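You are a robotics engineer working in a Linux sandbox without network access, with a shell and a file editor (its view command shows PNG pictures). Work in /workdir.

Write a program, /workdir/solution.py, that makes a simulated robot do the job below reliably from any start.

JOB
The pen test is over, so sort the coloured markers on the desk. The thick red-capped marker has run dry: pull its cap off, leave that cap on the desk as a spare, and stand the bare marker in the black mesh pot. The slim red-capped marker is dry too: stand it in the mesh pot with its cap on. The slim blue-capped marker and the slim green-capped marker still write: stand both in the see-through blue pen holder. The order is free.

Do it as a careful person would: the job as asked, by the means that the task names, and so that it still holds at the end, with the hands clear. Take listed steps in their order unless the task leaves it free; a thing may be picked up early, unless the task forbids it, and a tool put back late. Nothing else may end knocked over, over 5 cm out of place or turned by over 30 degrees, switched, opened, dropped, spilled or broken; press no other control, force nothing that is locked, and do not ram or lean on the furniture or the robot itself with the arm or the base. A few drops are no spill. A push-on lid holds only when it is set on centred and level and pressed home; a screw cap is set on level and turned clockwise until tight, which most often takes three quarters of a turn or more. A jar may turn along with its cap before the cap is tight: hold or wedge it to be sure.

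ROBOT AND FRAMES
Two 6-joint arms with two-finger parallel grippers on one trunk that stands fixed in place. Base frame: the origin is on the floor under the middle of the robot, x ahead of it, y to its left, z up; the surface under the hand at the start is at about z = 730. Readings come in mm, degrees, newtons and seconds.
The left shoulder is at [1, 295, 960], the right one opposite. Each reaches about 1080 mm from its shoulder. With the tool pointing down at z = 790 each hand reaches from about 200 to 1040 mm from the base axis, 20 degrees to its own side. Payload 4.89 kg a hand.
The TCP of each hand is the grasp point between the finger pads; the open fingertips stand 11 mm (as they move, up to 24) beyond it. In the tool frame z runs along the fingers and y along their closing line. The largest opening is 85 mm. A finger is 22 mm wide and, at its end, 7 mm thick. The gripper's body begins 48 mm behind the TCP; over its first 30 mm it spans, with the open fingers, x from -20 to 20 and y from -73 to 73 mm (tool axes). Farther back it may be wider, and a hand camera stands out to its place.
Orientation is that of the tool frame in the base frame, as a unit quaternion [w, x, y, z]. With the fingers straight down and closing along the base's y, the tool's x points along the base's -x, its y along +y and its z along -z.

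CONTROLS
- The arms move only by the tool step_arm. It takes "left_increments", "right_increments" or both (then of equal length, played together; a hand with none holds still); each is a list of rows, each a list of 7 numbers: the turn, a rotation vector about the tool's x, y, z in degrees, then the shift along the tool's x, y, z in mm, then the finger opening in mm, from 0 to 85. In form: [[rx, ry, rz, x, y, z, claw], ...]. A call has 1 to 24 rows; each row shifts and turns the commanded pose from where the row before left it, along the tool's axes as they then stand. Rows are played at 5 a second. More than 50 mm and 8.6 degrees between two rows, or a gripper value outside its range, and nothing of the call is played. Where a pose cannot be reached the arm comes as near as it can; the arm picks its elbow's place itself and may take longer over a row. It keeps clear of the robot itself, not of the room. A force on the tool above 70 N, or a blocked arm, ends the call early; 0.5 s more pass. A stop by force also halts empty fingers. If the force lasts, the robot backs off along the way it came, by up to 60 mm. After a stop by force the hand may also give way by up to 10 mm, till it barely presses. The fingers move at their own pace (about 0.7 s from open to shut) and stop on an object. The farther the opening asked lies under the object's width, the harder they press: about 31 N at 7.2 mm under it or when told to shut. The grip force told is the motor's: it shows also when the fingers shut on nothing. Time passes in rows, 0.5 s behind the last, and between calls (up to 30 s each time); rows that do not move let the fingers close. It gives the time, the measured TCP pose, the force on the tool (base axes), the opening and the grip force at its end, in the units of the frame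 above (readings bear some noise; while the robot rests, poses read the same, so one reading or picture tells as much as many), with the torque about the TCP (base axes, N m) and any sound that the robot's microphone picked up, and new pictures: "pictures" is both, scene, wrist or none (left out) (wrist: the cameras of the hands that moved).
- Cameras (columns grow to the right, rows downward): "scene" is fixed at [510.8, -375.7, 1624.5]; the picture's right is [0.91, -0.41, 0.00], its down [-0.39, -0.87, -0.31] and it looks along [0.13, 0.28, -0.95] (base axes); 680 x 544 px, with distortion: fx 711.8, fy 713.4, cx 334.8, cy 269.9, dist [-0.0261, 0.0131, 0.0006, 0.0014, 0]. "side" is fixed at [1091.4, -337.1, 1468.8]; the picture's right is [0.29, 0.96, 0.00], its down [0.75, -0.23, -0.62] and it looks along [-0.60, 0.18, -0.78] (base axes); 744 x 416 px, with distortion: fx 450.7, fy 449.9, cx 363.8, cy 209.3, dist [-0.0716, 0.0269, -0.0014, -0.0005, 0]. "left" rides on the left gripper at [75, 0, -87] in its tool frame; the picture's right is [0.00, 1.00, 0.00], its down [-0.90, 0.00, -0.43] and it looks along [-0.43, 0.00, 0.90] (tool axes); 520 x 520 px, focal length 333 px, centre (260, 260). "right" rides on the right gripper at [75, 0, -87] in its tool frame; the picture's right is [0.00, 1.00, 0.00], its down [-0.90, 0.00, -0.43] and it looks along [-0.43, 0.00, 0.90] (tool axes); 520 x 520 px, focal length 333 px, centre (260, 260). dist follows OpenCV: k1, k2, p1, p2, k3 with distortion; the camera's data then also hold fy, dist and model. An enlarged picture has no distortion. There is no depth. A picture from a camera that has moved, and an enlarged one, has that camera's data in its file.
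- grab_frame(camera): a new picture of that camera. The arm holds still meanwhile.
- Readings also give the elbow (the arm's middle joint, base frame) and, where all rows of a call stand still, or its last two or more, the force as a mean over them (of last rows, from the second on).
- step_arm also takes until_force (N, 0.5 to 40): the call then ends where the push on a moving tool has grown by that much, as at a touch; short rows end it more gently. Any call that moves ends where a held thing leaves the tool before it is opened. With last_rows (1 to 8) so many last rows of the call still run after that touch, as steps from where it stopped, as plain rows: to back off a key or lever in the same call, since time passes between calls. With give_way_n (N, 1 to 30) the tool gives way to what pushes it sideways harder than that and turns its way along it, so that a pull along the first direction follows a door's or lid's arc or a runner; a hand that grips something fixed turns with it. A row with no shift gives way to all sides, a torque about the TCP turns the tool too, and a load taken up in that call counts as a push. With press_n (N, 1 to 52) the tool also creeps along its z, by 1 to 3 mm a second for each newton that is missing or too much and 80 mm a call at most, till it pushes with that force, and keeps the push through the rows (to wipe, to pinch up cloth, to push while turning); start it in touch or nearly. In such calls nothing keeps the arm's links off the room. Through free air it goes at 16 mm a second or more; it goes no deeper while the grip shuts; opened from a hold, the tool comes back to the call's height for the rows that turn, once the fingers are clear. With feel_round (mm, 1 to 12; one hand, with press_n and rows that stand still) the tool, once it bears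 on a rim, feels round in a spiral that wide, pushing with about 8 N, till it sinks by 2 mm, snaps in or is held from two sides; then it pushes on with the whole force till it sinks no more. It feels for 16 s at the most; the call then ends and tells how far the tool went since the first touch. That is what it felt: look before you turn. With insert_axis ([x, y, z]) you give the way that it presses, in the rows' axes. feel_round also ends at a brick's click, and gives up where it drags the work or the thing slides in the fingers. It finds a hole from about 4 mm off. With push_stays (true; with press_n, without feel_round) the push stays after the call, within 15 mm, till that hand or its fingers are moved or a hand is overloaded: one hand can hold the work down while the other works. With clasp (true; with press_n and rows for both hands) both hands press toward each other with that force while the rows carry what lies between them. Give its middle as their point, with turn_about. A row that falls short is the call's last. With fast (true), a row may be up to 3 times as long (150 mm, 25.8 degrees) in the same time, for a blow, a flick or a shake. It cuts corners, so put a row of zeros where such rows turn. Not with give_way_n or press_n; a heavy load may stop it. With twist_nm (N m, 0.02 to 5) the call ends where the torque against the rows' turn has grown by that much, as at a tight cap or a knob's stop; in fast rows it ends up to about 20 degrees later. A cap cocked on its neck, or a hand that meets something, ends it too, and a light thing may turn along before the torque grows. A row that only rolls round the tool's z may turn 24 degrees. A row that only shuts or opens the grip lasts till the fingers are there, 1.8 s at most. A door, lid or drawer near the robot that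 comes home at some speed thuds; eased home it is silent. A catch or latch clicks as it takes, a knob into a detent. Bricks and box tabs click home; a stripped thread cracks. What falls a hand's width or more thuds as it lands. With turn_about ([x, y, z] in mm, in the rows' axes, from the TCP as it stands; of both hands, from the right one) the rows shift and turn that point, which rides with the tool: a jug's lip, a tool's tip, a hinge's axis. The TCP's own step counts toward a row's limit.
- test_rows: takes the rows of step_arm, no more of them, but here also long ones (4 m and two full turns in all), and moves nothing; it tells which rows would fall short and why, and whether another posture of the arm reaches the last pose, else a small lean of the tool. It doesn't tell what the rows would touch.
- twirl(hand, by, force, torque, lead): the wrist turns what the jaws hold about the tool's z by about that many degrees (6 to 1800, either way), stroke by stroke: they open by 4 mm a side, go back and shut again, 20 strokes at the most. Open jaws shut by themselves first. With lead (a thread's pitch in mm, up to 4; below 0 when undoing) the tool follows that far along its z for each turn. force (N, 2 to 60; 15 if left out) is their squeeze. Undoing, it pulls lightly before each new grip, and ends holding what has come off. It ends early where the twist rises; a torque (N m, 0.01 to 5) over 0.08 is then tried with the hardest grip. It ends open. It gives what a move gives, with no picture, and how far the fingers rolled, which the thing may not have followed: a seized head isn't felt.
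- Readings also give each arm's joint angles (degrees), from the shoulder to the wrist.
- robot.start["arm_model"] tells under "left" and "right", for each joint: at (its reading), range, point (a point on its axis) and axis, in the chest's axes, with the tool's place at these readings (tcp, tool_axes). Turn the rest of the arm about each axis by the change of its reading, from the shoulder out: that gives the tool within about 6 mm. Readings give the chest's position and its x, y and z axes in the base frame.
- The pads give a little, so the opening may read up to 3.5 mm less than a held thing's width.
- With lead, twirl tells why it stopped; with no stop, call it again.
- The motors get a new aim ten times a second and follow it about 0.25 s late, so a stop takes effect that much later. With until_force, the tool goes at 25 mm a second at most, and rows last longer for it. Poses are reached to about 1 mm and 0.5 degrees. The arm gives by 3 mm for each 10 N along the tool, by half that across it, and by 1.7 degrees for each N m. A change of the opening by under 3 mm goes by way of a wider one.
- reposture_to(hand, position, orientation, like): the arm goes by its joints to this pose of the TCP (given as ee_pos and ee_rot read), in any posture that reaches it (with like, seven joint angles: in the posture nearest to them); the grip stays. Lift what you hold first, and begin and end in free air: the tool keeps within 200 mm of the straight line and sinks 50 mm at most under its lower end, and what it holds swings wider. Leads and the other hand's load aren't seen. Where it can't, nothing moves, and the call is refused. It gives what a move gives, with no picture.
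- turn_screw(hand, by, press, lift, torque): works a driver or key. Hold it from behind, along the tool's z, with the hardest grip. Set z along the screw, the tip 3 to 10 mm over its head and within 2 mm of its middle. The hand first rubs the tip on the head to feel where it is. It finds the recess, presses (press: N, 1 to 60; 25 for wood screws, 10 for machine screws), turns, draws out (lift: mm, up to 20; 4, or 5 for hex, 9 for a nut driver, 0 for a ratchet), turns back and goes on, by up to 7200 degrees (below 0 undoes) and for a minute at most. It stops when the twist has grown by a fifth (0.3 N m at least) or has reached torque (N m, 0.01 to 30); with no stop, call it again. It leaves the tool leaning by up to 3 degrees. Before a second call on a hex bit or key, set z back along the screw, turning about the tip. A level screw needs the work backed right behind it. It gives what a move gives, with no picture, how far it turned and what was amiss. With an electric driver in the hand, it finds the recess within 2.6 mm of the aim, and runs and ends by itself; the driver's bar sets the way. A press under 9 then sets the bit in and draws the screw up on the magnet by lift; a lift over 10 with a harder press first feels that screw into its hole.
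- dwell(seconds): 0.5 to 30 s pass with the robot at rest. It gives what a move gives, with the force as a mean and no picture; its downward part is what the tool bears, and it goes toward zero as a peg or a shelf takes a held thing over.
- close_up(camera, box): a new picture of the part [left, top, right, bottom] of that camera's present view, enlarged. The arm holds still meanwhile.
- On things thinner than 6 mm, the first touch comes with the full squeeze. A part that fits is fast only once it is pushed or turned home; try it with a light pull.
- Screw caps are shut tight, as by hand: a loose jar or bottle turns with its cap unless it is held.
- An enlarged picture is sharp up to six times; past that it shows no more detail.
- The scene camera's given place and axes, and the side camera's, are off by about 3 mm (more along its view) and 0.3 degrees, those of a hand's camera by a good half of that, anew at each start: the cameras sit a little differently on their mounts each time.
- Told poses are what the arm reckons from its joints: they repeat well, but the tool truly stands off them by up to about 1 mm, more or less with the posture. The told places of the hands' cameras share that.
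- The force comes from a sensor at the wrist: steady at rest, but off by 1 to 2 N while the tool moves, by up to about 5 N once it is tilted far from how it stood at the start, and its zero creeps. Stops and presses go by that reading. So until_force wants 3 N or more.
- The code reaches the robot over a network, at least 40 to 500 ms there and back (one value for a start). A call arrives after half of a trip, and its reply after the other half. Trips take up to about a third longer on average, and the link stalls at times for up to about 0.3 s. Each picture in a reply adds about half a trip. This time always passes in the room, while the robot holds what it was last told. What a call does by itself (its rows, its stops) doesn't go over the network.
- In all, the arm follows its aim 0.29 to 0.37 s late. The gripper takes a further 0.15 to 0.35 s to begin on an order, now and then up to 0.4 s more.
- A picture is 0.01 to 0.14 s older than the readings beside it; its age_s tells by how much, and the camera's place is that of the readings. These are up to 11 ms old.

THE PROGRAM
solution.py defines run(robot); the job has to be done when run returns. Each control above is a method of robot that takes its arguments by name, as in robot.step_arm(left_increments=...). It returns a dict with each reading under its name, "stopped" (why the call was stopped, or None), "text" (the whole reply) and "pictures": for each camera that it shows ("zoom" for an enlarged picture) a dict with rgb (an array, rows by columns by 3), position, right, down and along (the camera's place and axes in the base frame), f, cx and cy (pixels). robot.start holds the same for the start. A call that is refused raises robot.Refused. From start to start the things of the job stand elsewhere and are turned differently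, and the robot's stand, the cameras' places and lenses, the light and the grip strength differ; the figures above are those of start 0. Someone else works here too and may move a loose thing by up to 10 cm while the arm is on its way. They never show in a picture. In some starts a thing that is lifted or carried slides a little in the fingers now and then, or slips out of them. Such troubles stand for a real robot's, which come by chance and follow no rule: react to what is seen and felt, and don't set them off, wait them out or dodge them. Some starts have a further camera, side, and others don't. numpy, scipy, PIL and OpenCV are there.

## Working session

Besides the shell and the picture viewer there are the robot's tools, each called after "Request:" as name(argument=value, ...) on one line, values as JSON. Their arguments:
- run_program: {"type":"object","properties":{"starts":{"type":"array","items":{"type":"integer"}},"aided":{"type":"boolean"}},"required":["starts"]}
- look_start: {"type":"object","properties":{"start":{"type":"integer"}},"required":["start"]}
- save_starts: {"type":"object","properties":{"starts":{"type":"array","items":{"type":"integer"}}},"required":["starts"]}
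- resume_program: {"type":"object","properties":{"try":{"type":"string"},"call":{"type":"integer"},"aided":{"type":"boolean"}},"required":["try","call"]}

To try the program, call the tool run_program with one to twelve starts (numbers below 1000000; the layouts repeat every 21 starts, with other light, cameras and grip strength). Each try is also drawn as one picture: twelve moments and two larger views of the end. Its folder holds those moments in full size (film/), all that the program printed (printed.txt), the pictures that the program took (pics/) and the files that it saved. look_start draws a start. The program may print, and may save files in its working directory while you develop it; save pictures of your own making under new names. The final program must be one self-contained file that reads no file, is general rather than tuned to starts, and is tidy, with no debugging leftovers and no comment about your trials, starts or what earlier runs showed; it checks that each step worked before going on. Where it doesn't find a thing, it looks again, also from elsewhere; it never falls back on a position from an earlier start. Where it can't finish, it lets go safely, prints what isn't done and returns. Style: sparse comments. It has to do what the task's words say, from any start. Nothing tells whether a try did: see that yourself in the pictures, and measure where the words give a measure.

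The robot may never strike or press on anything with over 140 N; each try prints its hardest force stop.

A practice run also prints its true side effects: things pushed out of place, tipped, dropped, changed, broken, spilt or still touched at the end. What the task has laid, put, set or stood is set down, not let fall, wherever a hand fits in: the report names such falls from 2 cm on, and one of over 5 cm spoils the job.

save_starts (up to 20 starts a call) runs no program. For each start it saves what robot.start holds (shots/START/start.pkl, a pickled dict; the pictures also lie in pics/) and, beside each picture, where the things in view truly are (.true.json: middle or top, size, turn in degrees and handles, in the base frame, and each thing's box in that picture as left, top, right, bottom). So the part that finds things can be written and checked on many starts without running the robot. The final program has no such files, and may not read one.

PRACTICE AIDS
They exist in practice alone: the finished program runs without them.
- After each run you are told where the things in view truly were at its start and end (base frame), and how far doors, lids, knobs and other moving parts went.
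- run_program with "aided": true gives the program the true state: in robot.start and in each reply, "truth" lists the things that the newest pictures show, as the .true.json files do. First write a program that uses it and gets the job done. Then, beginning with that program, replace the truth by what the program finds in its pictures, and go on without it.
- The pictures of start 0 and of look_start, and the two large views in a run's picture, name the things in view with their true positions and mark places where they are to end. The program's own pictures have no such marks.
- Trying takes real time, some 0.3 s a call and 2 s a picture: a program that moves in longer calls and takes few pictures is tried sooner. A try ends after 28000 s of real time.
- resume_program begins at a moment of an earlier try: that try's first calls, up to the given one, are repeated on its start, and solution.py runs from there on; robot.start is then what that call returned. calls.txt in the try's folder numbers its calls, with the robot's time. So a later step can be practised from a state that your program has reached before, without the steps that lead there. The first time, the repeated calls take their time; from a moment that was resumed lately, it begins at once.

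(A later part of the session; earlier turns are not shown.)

```bash
cd /workdir; wc -l src/*.py; cat src/a_geom.py src/c_world.py
```

```text
  226 src/a_geom.py
  342 src/b_see.py
  149 src/c_world.py
  108 src/d_hands.py
  267 src/e_plan.py
  328 src/f_job.py
 1420 total
"""Sorts the markers on the desk into the mesh pot and the blue pen holder.

Each round surveys the desk and takes one step: pull the cap off, stand a marker in its
container, or first shift a hemmed-in marker to a free spot. Units: mm, degrees, N.
"""
from collections import namedtuple
from contextlib import suppress
from functools import cached_property

import cv2
import numpy as np
from scipy import ndimage
from scipy.spatial.transform import Rotation

UP = np.array([0.0, 0.0, 1.0])
DESK = 730.0
FLOOR = DESK + 4
RIM = {"pot": DESK + 98, "holder": DESK + 109}
POT_RADIUS, HOLDER_RADIUS, COMPARTMENT = 38.5, 45.0, 25.0
CAMERA = np.array([75.0, 0.0, -87.0])

# `tip` is where the coloured part begins, measured from the butt.
Kind = namedtuple("Kind", "title colour radius length tip home")
KINDS = {
    "thick": Kind("thick red marker", "red", 8.5, 138.5, 94.5, None),
    "bare": Kind("bare thick marker", "red", 8.5, 129.0, 121.0, "pot"),
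    "cap": Kind("spare cap", "red", 8.5, 44.0, 0.0, None),
    "red": Kind("slim red marker", "red", 6.5, 136.0, 93.0, "pot"),
    "green": Kind("slim green marker", "green", 6.5, 136.0, 93.0, "holder"),
    "blue": Kind("slim blue marker", "blue", 6.5, 136.0, 93.0, "holder"),
}
Rod = namedtuple("Rod", "name butt axis error", defaults=[0.0])
Cup = namedtuple("Cup", "centre turn error")


class Trouble(Exception):
    """A step did not go as planned."""


def unit(v):
    v = np.asarray(v, float)
    return v / (np.linalg.norm(v, axis=-1, keepdims=True) + 1e-12)


def norm(v):
    return np.sqrt(np.sum(np.square(v), axis=-1))


def dot(a, b):
    return np.sum(a * b, axis=-1)


def ramp(v, low, high):
    return np.clip((v - low) / (high - low), 0, 1)


def cos_sin(degrees):
    angle = np.radians(degrees)[..., None]
    return np.cos(angle), np.sin(angle)


def heading(degrees):
    cos, sin = cos_sin(degrees)
    return np.concatenate([cos, sin, 0 * cos], -1)


def bearing(v):
    return np.degrees(np.arctan2(v[..., 1], v[..., 0]))


def at_height(xy, z):
    xy = np.asarray(xy, float)[..., :2]
    return np.concatenate([xy, np.full_like(xy[..., :1], z)], -1)


def frame(z, x):
    """Axes with the given z and with x as near to the given x as can be."""
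    z, x = np.broadcast_arrays(unit(z), unit(x))
    y = unit(np.cross(z, x))
    return np.stack([np.cross(y, z), y, z], -1)


def turn_between(a, b):
    return Rotation.from_matrix(np.swapaxes(a, -1, -2) @ b).as_rotvec(degrees=True)


def grid(*axes):
    return np.stack(np.meshgrid(*axes, indexing="ij"), -1).reshape(-1, len(axes)).astype(float)


def ring(radius, count):
    return radius * heading(np.arange(count) * 360 / count)


def climb(score, starts, steps, rounds):
    """Hill climb from several starts with shrinking steps; gives the ends, best first."""
    moves = grid(*[[0, -1, 1]] * len(steps)) * steps
    rows = np.arange(len(starts))
    for k in range(rounds):
        tries = starts[:, None] + moves * 0.7 ** k
        values = score(tries.reshape(-1, len(steps))).reshape(len(starts), -1)
        starts, best = tries[rows, values.argmax(1)], values.max(1)
    order = np.argsort(-best)
    return starts[order], best[order]


def peaks(places, values, count, apart):
    """The best places that lie some way apart."""
    chosen, values = [], values.copy()
    while len(chosen) < count and np.isfinite(values.max()):
        chosen.append(places[values.argmax()])
        values[norm(places[:, :2] - chosen[-1][:2]) < apart] = -np.inf
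    return np.array(chosen)


# Shapes are chains of balls: rows of x, y, z, radius.

def chain(a, b, radius, count):
    a, b = np.asarray(a, float), np.asarray(b, float)
    centres = a[..., None, :] + np.linspace(0, 1, count)[:, None] * (b - a)[..., None, :]
    return np.concatenate([centres, np.full_like(centres[..., :1], radius)], -1)


def rod_balls(rod):
    kind = KINDS[rod.name]
    ends = [rod.butt + s * rod.axis for s in (kind.radius - 2, kind.length - kind.radius + 2)]
    return chain(*ends, kind.radius, 16)


def fingertip(gap):
    """How far the fingertips stand beyond the TCP at this opening."""
    return np.sqrt(57.5 ** 2 - (gap / 2 - 5.7) ** 2) - 33


FINGER_BALLS = 30


def gripper_balls(gap):
    """The gripper in the tool frame, the fingers first."""
    tip, half = fingertip(gap), gap / 2
    pivot, knuckle = (half + 20, tip - 46), (56.5 + 0.075 * gap, -64 - 0.27 * gap)
    pads = [chain((x, half + 4, tip - 3), (x, half + 4, tip - 31), 4, 5) for x in (-8, 0, 8)]
    links = [chain((0, half + 8, tip - 11), (0, half + 9, tip - 34), 5.5, 4),
             chain((0, 42, -80), (0, 30, -86), 12, 2),
             chain((0, 16, -70), (0, 16, -85), 22, 2),
             chain((-44, 8, -89), (-44, 8, -110), 14, 2)]
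    for x in (-1, 1):
        links += [chain((7 * x, *pivot), (7 * x, *knuckle), 7.5, 6),
                  chain((7 * x, half + 7, tip - 41), (13 * x, 13, -70), 7.5, 5)]
    sides = [np.concatenate(part) * (1, y, 1, 1) for part in (pads, links) for y in (-1, 1)]
    collar = np.column_stack([at_height(ring(28, 8), -104), np.full(8, 12)])
    return np.concatenate(sides + [collar, chain((0, 0, -125), (0, 0, -265), 41, 7),
                                   [(52, 0, -114, 10), (81, 0, -98, 26)]])


def placed(balls, position, axes):
    centres = position[..., None, :] + balls[:, :3] @ np.swapaxes(axes, -1, -2)
    return np.concatenate([centres, np.broadcast_to(balls[:, 3:], centres[..., :1].shape)], -1)


def gap_between(balls, others):
    """For each set of balls, the least distance to the other balls."""
    a, b = balls[..., :3], others[:, :3]
    squares = dot(a, a)[..., None] + dot(b, b) - 2 * a @ b.T
    return (np.sqrt(np.maximum(squares, 0)) - others[:, 3] - balls[..., 3:]).min((-1, -2))


class Linkage:
    """Kinematics of one arm, elbow up. The right arm mirrors the left."""

    UPPER, FORE, ASIDE, WRIST, TOOL = 425.0, 392.0, 134.0, 100.0, 242.0
    LOW = np.array([-120, -60, 18, -50, 24, -166])
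    HIGH = np.array([120, 100, 152, 250, 150, 166])

    def __init__(self, start, name):
        self.mirror = np.array([1.0, 1.0 if name == "left" else -1.0, 1.0])
        self.base = np.add(start["chest position"], start["arm_model"][name]["point"][0])

    def joints(self, position, axes):
        """Joint angles for tool poses; NaN where a pose is out of reach."""
        x, z = axes[..., 0] * self.mirror, axes[..., 2] * self.mirror
        centre = (position - self.base) * self.mirror - self.TOOL * z
        with np.errstate(invalid="ignore"):
            out = np.sqrt(dot(centre[..., :2], centre[..., :2]) - self.ASIDE ** 2)
            swing = bearing(centre) + np.degrees(np.arctan2(self.ASIDE, out))
            ahead, aside = heading(swing), heading(swing + 90)
            pitch = np.arctan2(-dot(z, ahead), -z[..., 2])
            link = np.cos(pitch)[..., None] * ahead - np.sin(pitch)[..., None] * UP
            u, v = out - self.WRIST * np.cos(pitch), centre[..., 2] + self.WRIST * np.sin(pitch)
            elbow = np.arccos((u * u + v * v - self.UPPER ** 2 - self.FORE ** 2)
                              / (2 * self.UPPER * self.FORE))
            lift = np.arctan2(u, v) - np.arctan2(self.FORE * np.sin(elbow),
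                                                 self.UPPER + self.FORE * np.cos(elbow))
            angles = [-np.radians(swing), lift, elbow, lift + elbow - pitch,
                      np.arccos(-dot(z, aside)),
                      np.arctan2(dot(x, np.cross(z, link)), -dot(x, link))]
        return np.degrees(np.stack(angles, -1))

    def slack(self, joints):
        """Degrees to the nearest end of the working range; negative where out of it."""
        return np.nan_to_num(np.minimum(joints - self.LOW, self.HIGH - joints).min(-1), nan=-99)

    def forward(self, joints):
        """Tool position, tool axes and the balls of the arm's links."""
        swing, lift, bend, wrist, side, roll = np.moveaxis(joints, -1, 0)
        ahead, aside = heading(-swing) * self.mirror, heading(90 - swing) * self.mirror

        def pitched(angle):
            cos, sin = cos_sin(angle)
            return sin * ahead + cos * UP

        elbow = self.base + self.UPPER * pitched(lift) - 7 * aside
        first = elbow + self.FORE * pitched(lift + bend)
        second = first - (self.ASIDE - 7) * aside
        link = pitched(lift + bend - wrist + 90)
        centre = second + self.WRIST * link
        cos, sin = cos_sin(side)
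        z = -sin * pitched(lift + bend - wrist) - cos * aside
        cos, sin = cos_sin(roll)
        x = -cos * link + sin * np.cross(z, link) * self.mirror[1]
        balls = [chain(self.base - 138 * aside, elbow - 131 * aside, 66, 7),
                 chain(elbow - 65 * aside, elbow, 66, 2), chain(elbow, first, 50, 9)[..., 1:, :],
                 chain(first + 15 * aside, second, 48, 5),
                 chain(second - 18 * link, centre - 25 * link, 48, 3)]
        return centre + self.TOOL * z, frame(z, x), np.concatenate(balls, -2)


def same_place(a, b):
    aligned = isinstance(a, Cup) or abs(dot(a.axis, b.axis)) > 0.9
    return aligned and norm(place_of(a) - place_of(b)) < 8 + a.error + b.error


def confirms(score, cup, known):
    """Whether a sighting counts: a faint one does if it matches the known container closely."""
    turned = abs((cup.turn - known.turn + 45) % 90 - 45)
    return score > 0.35 or (score > 0.18 and turned < 5 and norm(cup.centre - known.centre) < 7)


def support(thing, finds):
    """The summed scores of the views that show something at this place."""
    return sum(max([s for s, other in found if same_place(thing, other)], default=0)
               for found in finds)


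def agreed(finds, least):
    """The sharpest sighting at the place that the views support best, or None."""
    sure = [thing for found in finds for score, thing in found if score > least]
    if not sure:
        return None
    best = max(sure, key=lambda thing: support(thing, finds))
    there = [(s, thing) for found in finds for s, thing in found if same_place(best, thing)]
    top = max(s for s, _ in there)
    return min((thing for s, thing in there if s > 0.75 * top), key=lambda thing: thing.error)


def from_rod(points, rod):
    """Distance of points from a rod's surface."""
    kind = KINDS[rod.name]
    along = np.clip((points - rod.butt) @ rod.axis, 3, kind.length - 3)
    return norm(points - rod.butt - along[..., None] * rod.axis) - kind.radius


class World:
    """What is known of the desk: the job's things, the other clutter and the wall."""

    LEVELS = (3, 20, 36, 52, 68, 84)

    def __init__(self):
        self.lying, self.standing, self.cups = {}, {}, {}
        self.doubted = []
        self.wall = -np.inf
        self.edge = None
        self.to_clutter = np.full((len(self.LEVELS), *AREA.shape[:2]), 999.0)
        self.to_unknown = np.zeros(AREA.shape[:2])

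    @staticmethod
    def cell(points):
        return (np.clip((points[..., 0] - AREA_X[0]) / CELL + 0.5, 0, len(AREA_X) - 1).astype(int),
                np.clip((points[..., 1] - AREA_Y[0]) / CELL + 0.5, 0, len(AREA_Y) - 1).astype(int))

    def outline_desk(self, views):
        wood = sum(view.sample(view.wood, AREA + DESK * UP) > 0.5 for view in views if view.on_hand)
        labels, count = ndimage.label(ndimage.binary_opening(wood > 0, iterations=3))
        if count:
            points = AREA[labels == 1 + np.bincount(labels.ravel())[1:].argmax()][:, :2]
            if self.edge is not None:
                points = np.concatenate([points, self.edge[:, 0]])
            self.edge = cv2.convexHull(points.astype(np.float32))
            self.wall = self.edge[:, 0, 1].min() - 3

    def inset(self, points):
        """How far points lie inside the desk's outline."""
        if self.edge is None:
            return np.full(points.shape[:-1], np.inf)
        corners = at_height(self.edge[:, 0], 0)
        inward = unit(np.cross(UP, np.roll(corners, -1, 0) - corners))
        return (points @ inward.T - dot(corners, inward)).min(-1)

    def on_desk(self, thing):
        return self.inset(place_of(thing)) > (25 if isinstance(thing, Cup) else -15)

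    def locate_cup(self, views, name):
        finds = [[f for f in find_cup(view, name) if self.on_desk(f[1])] for view in views]
        return agreed(finds, 0.3)

    def plausible(self, rod):
        """Whether a rod could lie here: on the desk, and not inside anything known."""
        line = rod_balls(rod)[:, :3]
        clear = all(norm((line - cup.centre)[:, :2]).min() > 32 for cup in self.cups.values())
        apart = all(np.mean(from_rod(line, other) < 0) < 0.4 for other in self.lying.values())
        return clear and apart and self.on_desk(rod)

    def locate_rods(self, views, names):
        finds = {name: [find_lying(view, name) for view in views] for name in names}
        self.lying = {}
        for name in names:
            rival = finds.get({"red": "thick", "thick": "red"}.get(name))
            doubts = [rod for rod in self.doubted if rod.name == name]
            fair = [[(score * 0.75 ** sum(same_place(rod, d) for d in doubts), rod)
                     for score, rod in found if score > 0.15 and self.plausible(rod)
                     and not (rival and support(rod, rival) > support(rod, finds[name]))]
                    for found in finds[name]]
            rod = agreed(fair, 0.45 if name == "bare" else 0.36)
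            if rod:
                self.lying[name] = rod

    def known_balls(self):
        walls = [chain(at_height(cup.centre + spot, DESK + 10), cup.centre + spot - 10 * UP, 22, 5)
                 for cup in self.cups.values() for spot in [0 * UP, *ring(26, 8)]]
        rods = [rod_balls(rod) for rod in (*self.lying.values(), *self.standing.values())]
        return np.concatenate(walls + rods + [np.zeros((0, 4))])

    def map_clutter(self, views):
        """Carves away all space through which some view sees bare desk."""
        points = AREA + (DESK + np.array(self.LEVELS))[:, None, None, None] * UP
        bare, blocked = np.zeros((2, *points.shape[:-1]), int)
        for view in views:
            error = 3.0 if view.on_hand else 8.0
            hidden = view.outline(self.known_balls() + (0, 0, 0, error + 2))
            hidden |= np.isnan(view.wood) | (view.glare > 0.5)
            wood = cv2.medianBlur(((view.wood > 0.5) | hidden).astype(np.uint8), 3)
            reach = int(round(error * view.picture["f"] / (view.origin[2] - DESK) * 0.8))
            wood = cv2.erode(wood, np.ones((2 * reach + 1,) * 2, np.uint8)).astype(np.float32)
            wood[hidden] = np.nan
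            values = view.sample(wood, points)
            bare += values > 0.5
            blocked += values <= 0.5
        taken = np.logical_and.accumulate((bare == 0) & (blocked >= 2))
        taken = ndimage.binary_opening(taken, np.ones((1, 2, 2)))
        taken[:, 0, 0] = True
        self.to_clutter = CELL * np.stack([ndimage.distance_transform_edt(~t) for t in taken])
        seen_bare = ndimage.binary_closing(bare[0] > 0)
        self.to_unknown = CELL * ndimage.distance_transform_edt(seen_bare)

    def room(self, points, skip=None):
        """Distance of points from the wall, the containers and the job's markers."""
        distance = points[..., 1] - self.wall
        for name, cup in self.cups.items():
            out = np.hypot(points[..., 0] - cup.centre[0], points[..., 1] - cup.centre[1])
            side = abs(out - POT_RADIUS) - 1.5 if name == "pot" else out - HOLDER_RADIUS
            if name != skip:
                distance = np.minimum(distance, np.hypot(
                    np.maximum(side, 0), np.maximum(points[..., 2] - RIM[name], 0)))
        low = points[..., 2] < DESK + 230
        for rod in (*self.lying.values(), *self.standing.values()):
            if rod.name != skip:
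                distance[low] = np.minimum(distance[low], from_rod(points[low], rod))
        return distance

    def clutter(self, points):
        """Distance of points from the other things, as far as the views bound them."""
        tops = DESK + np.array(self.LEVELS[1:] + (self.LEVELS[-1] + 10,))
        beside = np.moveaxis(self.to_clutter[(slice(None), *self.cell(points))], 0, -1)
        return np.hypot(beside, np.maximum(points[..., 2:] - tops, 0)).min(-1)
```

```bash
cd /workdir; cat src/b_see.py
```

```text
class View:
    """One picture with its colours scaled so that the desk always looks the same."""

    WOOD = np.array([100, 82, 34], np.float32)

    def __init__(self, picture, on_hand, robot_balls, gain=None):
        self.picture, self.on_hand = picture, on_hand
        self.origin = np.asarray(picture["position"], float)
        self.axes = np.column_stack([picture[k] for k in ("right", "down", "along")])
        raw = picture["rgb"].astype(np.float32)
        hue, saturation, value = cv2.split(cv2.cvtColor(raw / 255, cv2.COLOR_RGB2HSV))
        wood = (hue > 25) & (hue < 62) & (saturation > 0.45) & (value > 0.16)
        if wood.mean() > 0.04:
            gain = self.WOOD / np.median(raw[wood], 0)
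        self.gain = np.ones(3, np.float32) if gain is None else gain
        self.glare = ramp(raw.min(2), 205, 235)
        self.rgb = cv2.GaussianBlur(raw * self.gain, (0, 0), 0.6)
        self.rgb[self.outline(robot_balls)] = np.nan
        self.r, self.g, self.b = cv2.split(self.rgb)

    def unmasked(self):
        return View(self.picture, self.on_hand, np.zeros((0, 4)), self.gain)

    def pixels(self, points):
        p = self.picture
        local = ((points - self.origin) @ self.axes).astype(np.float32)
        depth = np.maximum(local[..., 2], 1)
        x, y = np.clip(local[..., 0] / depth, -9, 9), np.clip(local[..., 1] / depth, -9, 9)
        if p.get("dist") is not None:
            k1, k2, p1, p2, k3 = map(float, p["dist"])
            rr = np.minimum(x * x + y * y, 1.5)
            scale = 1 + rr * (k1 + rr * (k2 + rr * k3))
            x, y = (x * scale + 2 * p1 * x * y + p2 * (rr + 2 * x * x),
                    y * scale + 2 * p2 * x * y + p1 * (rr + 2 * y * y))
        return p["f"] * x + p["cx"] - 0.5, p.get("fy", p["f"]) * y + p["cy"] - 0.5

    def outline(self, balls):
        """Mask of the pixels that these balls cover."""
        mask = np.zeros(self.glare.shape, np.uint8)
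        balls = balls[(balls[:, :3] - self.origin) @ self.axes[:, 2] > balls[:, 3] + 5]
        sight = unit(balls[:, :3] - self.origin)
        rims = balls[:, None, :3] + balls[:, None, 3:] * (
            ring(1, 12) @ np.swapaxes(frame(sight, self.axes[:, 0]), 1, 2))
        for polygon in np.stack(self.pixels(rims), -1):
            cv2.fillConvexPoly(mask, np.round(polygon).astype(np.int32), 1)
        return mask > 0

    def sample(self, image, points):
        """Values of the image where the points appear; NaN where they cannot be seen."""
        count = points.size // 3
        maps = [np.resize(m.astype(np.float32), (count // 1024 + 1, 1024))
                for m in self.pixels(points)]
        values = cv2.remap(image, *maps, cv2.INTER_LINEAR, borderValue=(np.nan,) * 4)
        return values.reshape(-1, *image.shape[2:])[:count].reshape(
            points.shape[:-1] + image.shape[2:])

    def error(self, point):
        """Roughly how far off a place measured in this view may be."""
        sight = point - self.origin
        slant = norm(sight) / max(abs(sight[2]), 1)
        return slant * (1 + 0.004 * norm(sight) if self.on_hand else 2.5 + 0.005 * norm(sight))

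    @cached_property
    def tone(self):
        return np.log(self.rgb + 12)

    @cached_property
    def red(self):
        return ramp((self.r - np.maximum(self.g, 1.3 * self.b)) / (self.r + 8), 0.3, 0.56)

    @cached_property
    def green(self):
        return ramp((self.g - np.maximum(self.r, self.b)) / (self.g + 8), 0.05, 0.3)

    @cached_property
    def blue(self):
        return ramp((self.b - np.maximum(self.r, 1.15 * self.g)) / (self.b + 8), 0.08, 0.33)

    @cached_property
    def teal(self):
        cool = ramp((np.minimum(self.g, self.b) - self.r) / (self.g + 8), -0.02, 0.14)
        return cool * (1 - self.blue) * (1 - self.green)

    @cached_property
    def white(self):
        neutral = ramp(self.b / (self.r + 8), 0.48, 0.8) * ramp(self.r / (self.b + 8), 0.55, 0.7)
        return neutral * ramp(self.rgb.min(2), 40, 80) * (1 - self.glare)

    @cached_property
    def dark(self):
        neutral = ramp((self.b + 6) / (self.r + 6), 0.55, 0.75) * (1 - self.blue)
        return neutral * ramp((self.r + 6) / (self.g + 6), 0.68, 0.8) * ramp(self.r, 130, 90)

    @cached_property
    def wood(self):
        r, g, b = cv2.split(cv2.blur(self.rgb, (3, 3)))
        total = r + g + b + 10
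        return (ramp((g - b) / total, 0.13, 0.16) * ramp(abs((r - g) / total - 0.08), 0.06, 0.04)
                * ramp(total, 55, 75))


def seen_mean(values, share=0.6):
    """Mean of what is seen along the last axis, lowered where less than this share is seen."""
    seen = np.isfinite(values)
    return np.where(seen, values, 0).sum(-1) / np.maximum(seen.sum(-1), share * values.shape[-1])


AREA_X, AREA_Y, CELL = np.arange(280, 1180, 3.0), np.arange(-720, 480, 3.0), 3.0
AREA = at_height(grid(AREA_X, AREA_Y), 0).reshape(len(AREA_X), len(AREA_Y), 3)


def seeds(view, image, height, size, level, limit):
    """Places at this height where the image is high over a patch of this size."""
    flat = view.sample(image, AREA + height * UP)
    seen = np.isfinite(flat).astype(np.float32)
    box = (int(size / CELL) | 1,) * 2
    patch = cv2.blur(np.nan_to_num(flat), box) / np.maximum(cv2.blur(seen, box), 0.6)
    places = AREA[patch > level][:, :2]
    return places[::len(places) // limit + 1]


def strip(view, butt, axis, radius, spots):
    """Points on and beside the side of a rod that faces the camera; spots are (along, across)."""
    across = unit(np.cross(axis, butt - view.origin))
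    bulge = np.sqrt(np.maximum(radius ** 2 - spots[:, 1] ** 2, 0))
    return butt[:, None] + np.column_stack([spots, bulge]) @ np.stack(
        [axis, across, np.cross(axis, across)], 1)


def rod_score(view, name, butt, axis, margin=1.3):
    """How well the picture shows this kind of rod at these poses: about 0.9 at best."""
    kind = KINDS[name]
    colour = getattr(view, kind.colour)
    inner, outer = kind.radius - margin, kind.radius + margin

    def mean(image, *parts):
        spots = np.concatenate([grid(*part) for part in parts])
        return seen_mean(view.sample(image, strip(view, butt, axis, kind.radius, spots)))

    if name == "bare":
        barrel = np.linspace(3, 92, 10)
        body = mean(view.white, (barrel, [-inner, inner]), ([margin], [-4, 0, 4]),
                    ([99, 104, 110], [-3, 3]))
        around = mean(view.white, (barrel, [-outer, outer]), ([-margin], [-4, 0, 4]),
                      ([101, 107, 113], [-9, 9]), ([134, 138], [0]))
        nib = mean(colour, ([122, 124, 126], [0])) - mean(colour, ([123, 127], [-6, 6]), ([135], [0]))
        return (body - around) * (0.55 + 0.45 * ramp(nib, 0, 0.6))
    cap = np.linspace(kind.tip + 4, kind.length - 16, 4)
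    ends = [kind.tip + margin, kind.length - 2 * margin]
    inside = mean(colour, (cap, [-inner, inner]), (ends, [-3, 3]))
    outside = mean(colour, (cap, [-outer, outer]), ([kind.tip - margin, kind.length + margin], [-3, 3]))
    if name == "cap":
        return inside - outside
    barrel = np.linspace(4, kind.tip - 3, 8)
    either = np.maximum(view.white, colour)
    body = mean(either, (barrel, [-inner, inner]), ([margin], [-3, 3]))
    around = mean(either, (barrel, [-outer, outer]), ([-margin], [-3, 3]))
    plain = mean(view.white, ([3, kind.tip - 3, kind.tip - 8], [-3, 3]))
    return np.maximum(inside - outside, 0) * (0.2 + 0.25 * plain + 0.55 * (body - around))


def pivot_of(name):
    """The middle of the coloured part, measured from the butt."""
    return (KINDS[name].tip + KINDS[name].length) / 2


def place_of(thing):
    return thing.centre if isinstance(thing, Cup) else thing.butt + pivot_of(thing.name) * thing.axis


def lying_pose(name, params):
    axis = heading(params[:, 2])
    return at_height(params, DESK + KINDS[name].radius) - pivot_of(name) * axis, axis


def fit_lying(view, name, starts):
    """Refines guesses (x, y, bearing) of a lying rod; gives (score, rod), best first."""
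    for margin, steps, rounds in ((2.5, (2.5, 2.5, 3), 5), (1.3, (1, 1, 1), 6)):
        starts, scores = climb(lambda p: rod_score(view, name, *lying_pose(name, p), margin),
                               starts, steps, rounds)
    return [(score, Rod(name, butt, axis, view.error(butt + pivot_of(name) * axis)))
            for score, butt, axis in zip(scores, *lying_pose(name, starts))]


def find_lying(view, name):
    kind = KINDS[name]
    size, level, step = (3, 0.05, 4.0) if name == "bare" else (9, 0.55, 8.0)
    places = seeds(view, getattr(view, kind.colour), DESK + kind.radius, size, level, 900)
    if not len(places):
        return []
    turns = np.arange(0, 360, step)
    tries = np.column_stack([np.repeat(places, len(turns), 0), np.tile(turns, len(places))])
    starts = peaks(tries, rod_score(view, name, *lying_pose(name, tries), 2.8), 4, 25)
    return fit_lying(view, name, np.concatenate([starts, starts + (0, 0, 180)]))


def print_on(view, name, butt, axis):
    """The pattern of the label along a rod, as a unit vector."""
    radius, along = KINDS[name].radius, np.arange(1.5, 76 if name == "bare" else 99, 0.75)
    spots = grid(along, np.linspace(-0.7, 0.7, 5) * radius)
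    tone = view.sample(view.tone, strip(view, butt, axis, radius, spots)).reshape(len(butt), len(along), -1)
    return unit(np.tanh(2 * np.nan_to_num(tone[:, 3:] - tone[:, :-3])).reshape(len(butt), -1))


def find_held(view, load, pattern, position, axes):
    """Where a rod with this pattern sits in the fingers now, in the tool frame, with its score."""
    view = view.unmasked()
    kind = KINDS[load.name]
    radius, colour = kind.radius, getattr(view, kind.colour)
    along = dot(fingertip(13) * UP - load.butt, load.axis) + 6
    hold, across = load.butt + along * load.axis, np.cross([0, 1, 0], load.axis)
    shaft, end = grid(np.linspace(5, 56, 14), [-1, 1]), grid([0], np.linspace(-0.6, 0.6, 5) * radius)
    if load.name == "bare":
        inside, outside = grid([122.5, 127], [-1, 1]), grid([118.5, 131], [-1, 1])
    else:
        inside, outside = grid([95, 99, 131], [-4.5, 0, 4.5]), grid([91, 89.5, 140], [-4.5, 0, 4.5])

    def pose(params):
        cos, sin = cos_sin(params[:, 0])
        axis = cos * load.axis + sin * across
        return hold + params[:, 2:] * (0, 1, 0) - (along + params[:, 1:2]) * axis, axis

    def score(params, margin, weight):
        butt, axis = pose(params)
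        butt, axis = position + butt @ axes.T, axis @ axes.T

        def at(image, spots):
            return view.sample(image, strip(view, butt, axis, radius, spots))

        def edge(spots, step):
            change = abs(at(view.tone, spots + margin * step) - at(view.tone, spots - margin * step))
            return seen_mean(ramp(change.sum(-1), 0.15, 1.0))

        sides, beyond = (edge(spots * (1, radius), spots * (0, 1))
                         for spots in (shaft, grid([-4, -7, -10, -13], [-1, 1])))
        top = seen_mean(at(colour, inside)) - seen_mean(at(colour, outside))
        value = 0.35 * sides + 0.2 * edge(end, np.array([1.5, 0])) - 0.1 * beyond + 0.45 * top
        if weight:
            value += weight * (print_on(view, load.name, butt, axis) @ pattern - value)
        return value - abs(params) @ (0.002, 0.002, 0.005)

    tries = grid(np.arange(-36, 37, 1.0), np.arange(-24, 25, 1.5), [-2, -1, 0, 1, 2])
    tries = tries[np.argsort(-score(tries, 1.2, 0))[:1200]]
    starts = np.concatenate([peaks(tries, score(tries, 1.2, 0.5), 4, 3), np.zeros((1, 3))])
    best, scores = climb(lambda p: score(p, 0.7, 0.5), starts, (0.6, 0.8, 0.6), 5)
    butt, axis = pose(best[:1] * (1, 1, 0))
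    return scores[0], Rod(load.name, butt[0], axis[0])


def find_standing(views, name, cup):
    """The likeliest pose of a marker that stands in its container, with its score."""
    kind = KINDS[name]
    coloured = np.linspace(122, 127, 3) if name == "bare" else np.linspace(108, 132, 5)
    plain = np.linspace(70, 114, 6) if name == "bare" else np.linspace(55, 89, 4)
    images = []
    for view in views:
        reach = 0.5 * view.error(cup.centre) * view.picture["f"] / norm(cup.centre - view.origin)
        kernel = np.ones((2 * int(reach) + 1,) * 2, np.uint8)
        colour = getattr(view, kind.colour)
        pale = view.white if name == "bare" else np.maximum(view.white, colour)
        images.append([cv2.dilate(np.nan_to_num(im), kernel) + 0 * im for im in (colour, pale)])

    def pose(params):
        butt = at_height(cup.centre[:2] + params[:, :2], FLOOR)
        return butt, unit(cup.centre + at_height(params[:, 2:], 0) - butt)

    def score(params):
        butt, axis = pose(params)
        tops, bodies = [], []
        for view, (colour, pale) in zip(views, images):
            for found, image, spots in ((tops, colour, coloured), (bodies, pale, plain)):
                across = [0] if name == "bare" and image is colour else [-3, 3]
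                found.append(view.sample(image, strip(view, butt, axis, 0, grid(spots, across))))
        top, body = seen_mean(np.hstack(tops)), seen_mean(np.hstack(bodies))
        if kind.home == "holder":
            value = top - 0.004 * norm(params[:, :2] - params[:, 2:])
        else:
            value = 0.35 * top + 0.65 * body if name == "bare" else top * (0.7 + 0.3 * body)
        outside = np.maximum(norm(params[:, :2]), norm(params[:, 2:])) - 33
        return value - 0.05 * np.maximum(outside, 0)

    tries = grid(*[np.arange(-30, 31, step) for step in (15, 15, 5, 5)])
    starts = tries[np.argsort(-score(tries))[:5]]
    best, scores = climb(score, starts, (5, 5, 2, 2), 4)
    butt, axis = pose(best[:1])
    return scores[0], Rod(name, butt[0], axis[0])


def rim_contrast(view, name, params, width=2.4):
    """Contrast at points of the pot's dark rim, or of the pale top edges of the holder's dividers."""
    centre = at_height(params, RIM[name] - 1)[:, None]
    if name == "pot":
        inner, rim, outer = (view.sample(view.r, centre + ring(POT_RADIUS + d, 36)) for d in (-4, 0, 4))
        return (1.5 * np.clip((outer - rim) / (outer + 10), -0.2, 0.5)
                + 0.5 * np.clip((inner - rim) / (inner + 10), -0.2, 0.5))
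    along = heading(params[:, 2:] + (0, 90, 180, 270))[:, :, None]
    across = width * np.cross(UP, along)
    edges = centre[:, None] + np.arange(6, 40, 5.0)[:, None] * along
    pale = view.b + view.g - view.r
    left, top, right = (view.sample(pale, edges + side * across) for side in (-1, 0, 1))
    ridge = (top - 0.75 * np.maximum(left, right) - 0.25 * np.minimum(left, right)) / (top + 40)
    return np.clip(4 * ridge, -0.3, 1).reshape(len(params), -1)


def cup_score(view, name, params, width=2.4):
    """The rim's contrast, above the pot's dark floor or the holder's teal body."""
    floor = at_height(params, FLOOR)[:, None]
    if name == "pot":
        body = view.sample(view.dark, floor + np.concatenate([ring(14, 5), ring(30, 10)]))
    else:
        body = view.sample(view.teal, floor + np.concatenate(
            [ring(18, 6) + 5 * UP, ring(8, 3) + 45 * UP, ring(4, 3) + 85 * UP]))
    return seen_mean(rim_contrast(view, name, params, width)) * ramp(seen_mean(body), 0.18, 0.65)


def rim_in_place(view, name, cup):
    """How well a close view of part of the rim shows it at its known place."""
    tries = np.r_[cup.centre[:2], cup.turn] + grid(*[np.arange(-4, 4.1)] * 2, [-2, 0, 2])
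    contrast = rim_contrast(view, name, tries)
    return seen_mean(contrast, 0.2).max() if np.isfinite(contrast).mean() > 0.2 else np.inf


def find_cup(view, name, near=None):
    """Searches the whole view, or round a known place; gives (score, cup), best first."""
    if near is not None:
        places = near.centre[:2] + grid(*[np.arange(-12, 13, 2)] * 2)
    elif name == "pot":
        places = seeds(view, view.dark, FLOOR, 50, 0.45, 20000)
    else:
        places = seeds(view, view.teal, DESK + 60, 20, 0.55, 20000)
        hubs = at_height(places, 0)[:, None] + np.outer([FLOOR, 815, 836], UP)
        places = places[np.argsort(-seen_mean(view.sample(view.teal, hubs)))[:700]]
    if not len(places):
        return []
    turns, steps = ([0.0], (1.5, 1.5, 0)) if name == "pot" else (np.arange(0, 90, 6.0), (1.2, 1.2, 2.5))
    tries = np.column_stack([np.repeat(places, len(turns), 0), np.tile(turns, len(places))])
    starts = peaks(tries, cup_score(view, name, tries, 3.5), 6, 5)
    best, scores = climb(lambda p: cup_score(view, name, p), starts, steps, 7)
    return [(value, Cup(centre, turn % 90, view.error(centre)))
            for value, centre, turn in zip(scores, at_height(best, RIM[name]), best[:, 2])]
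```

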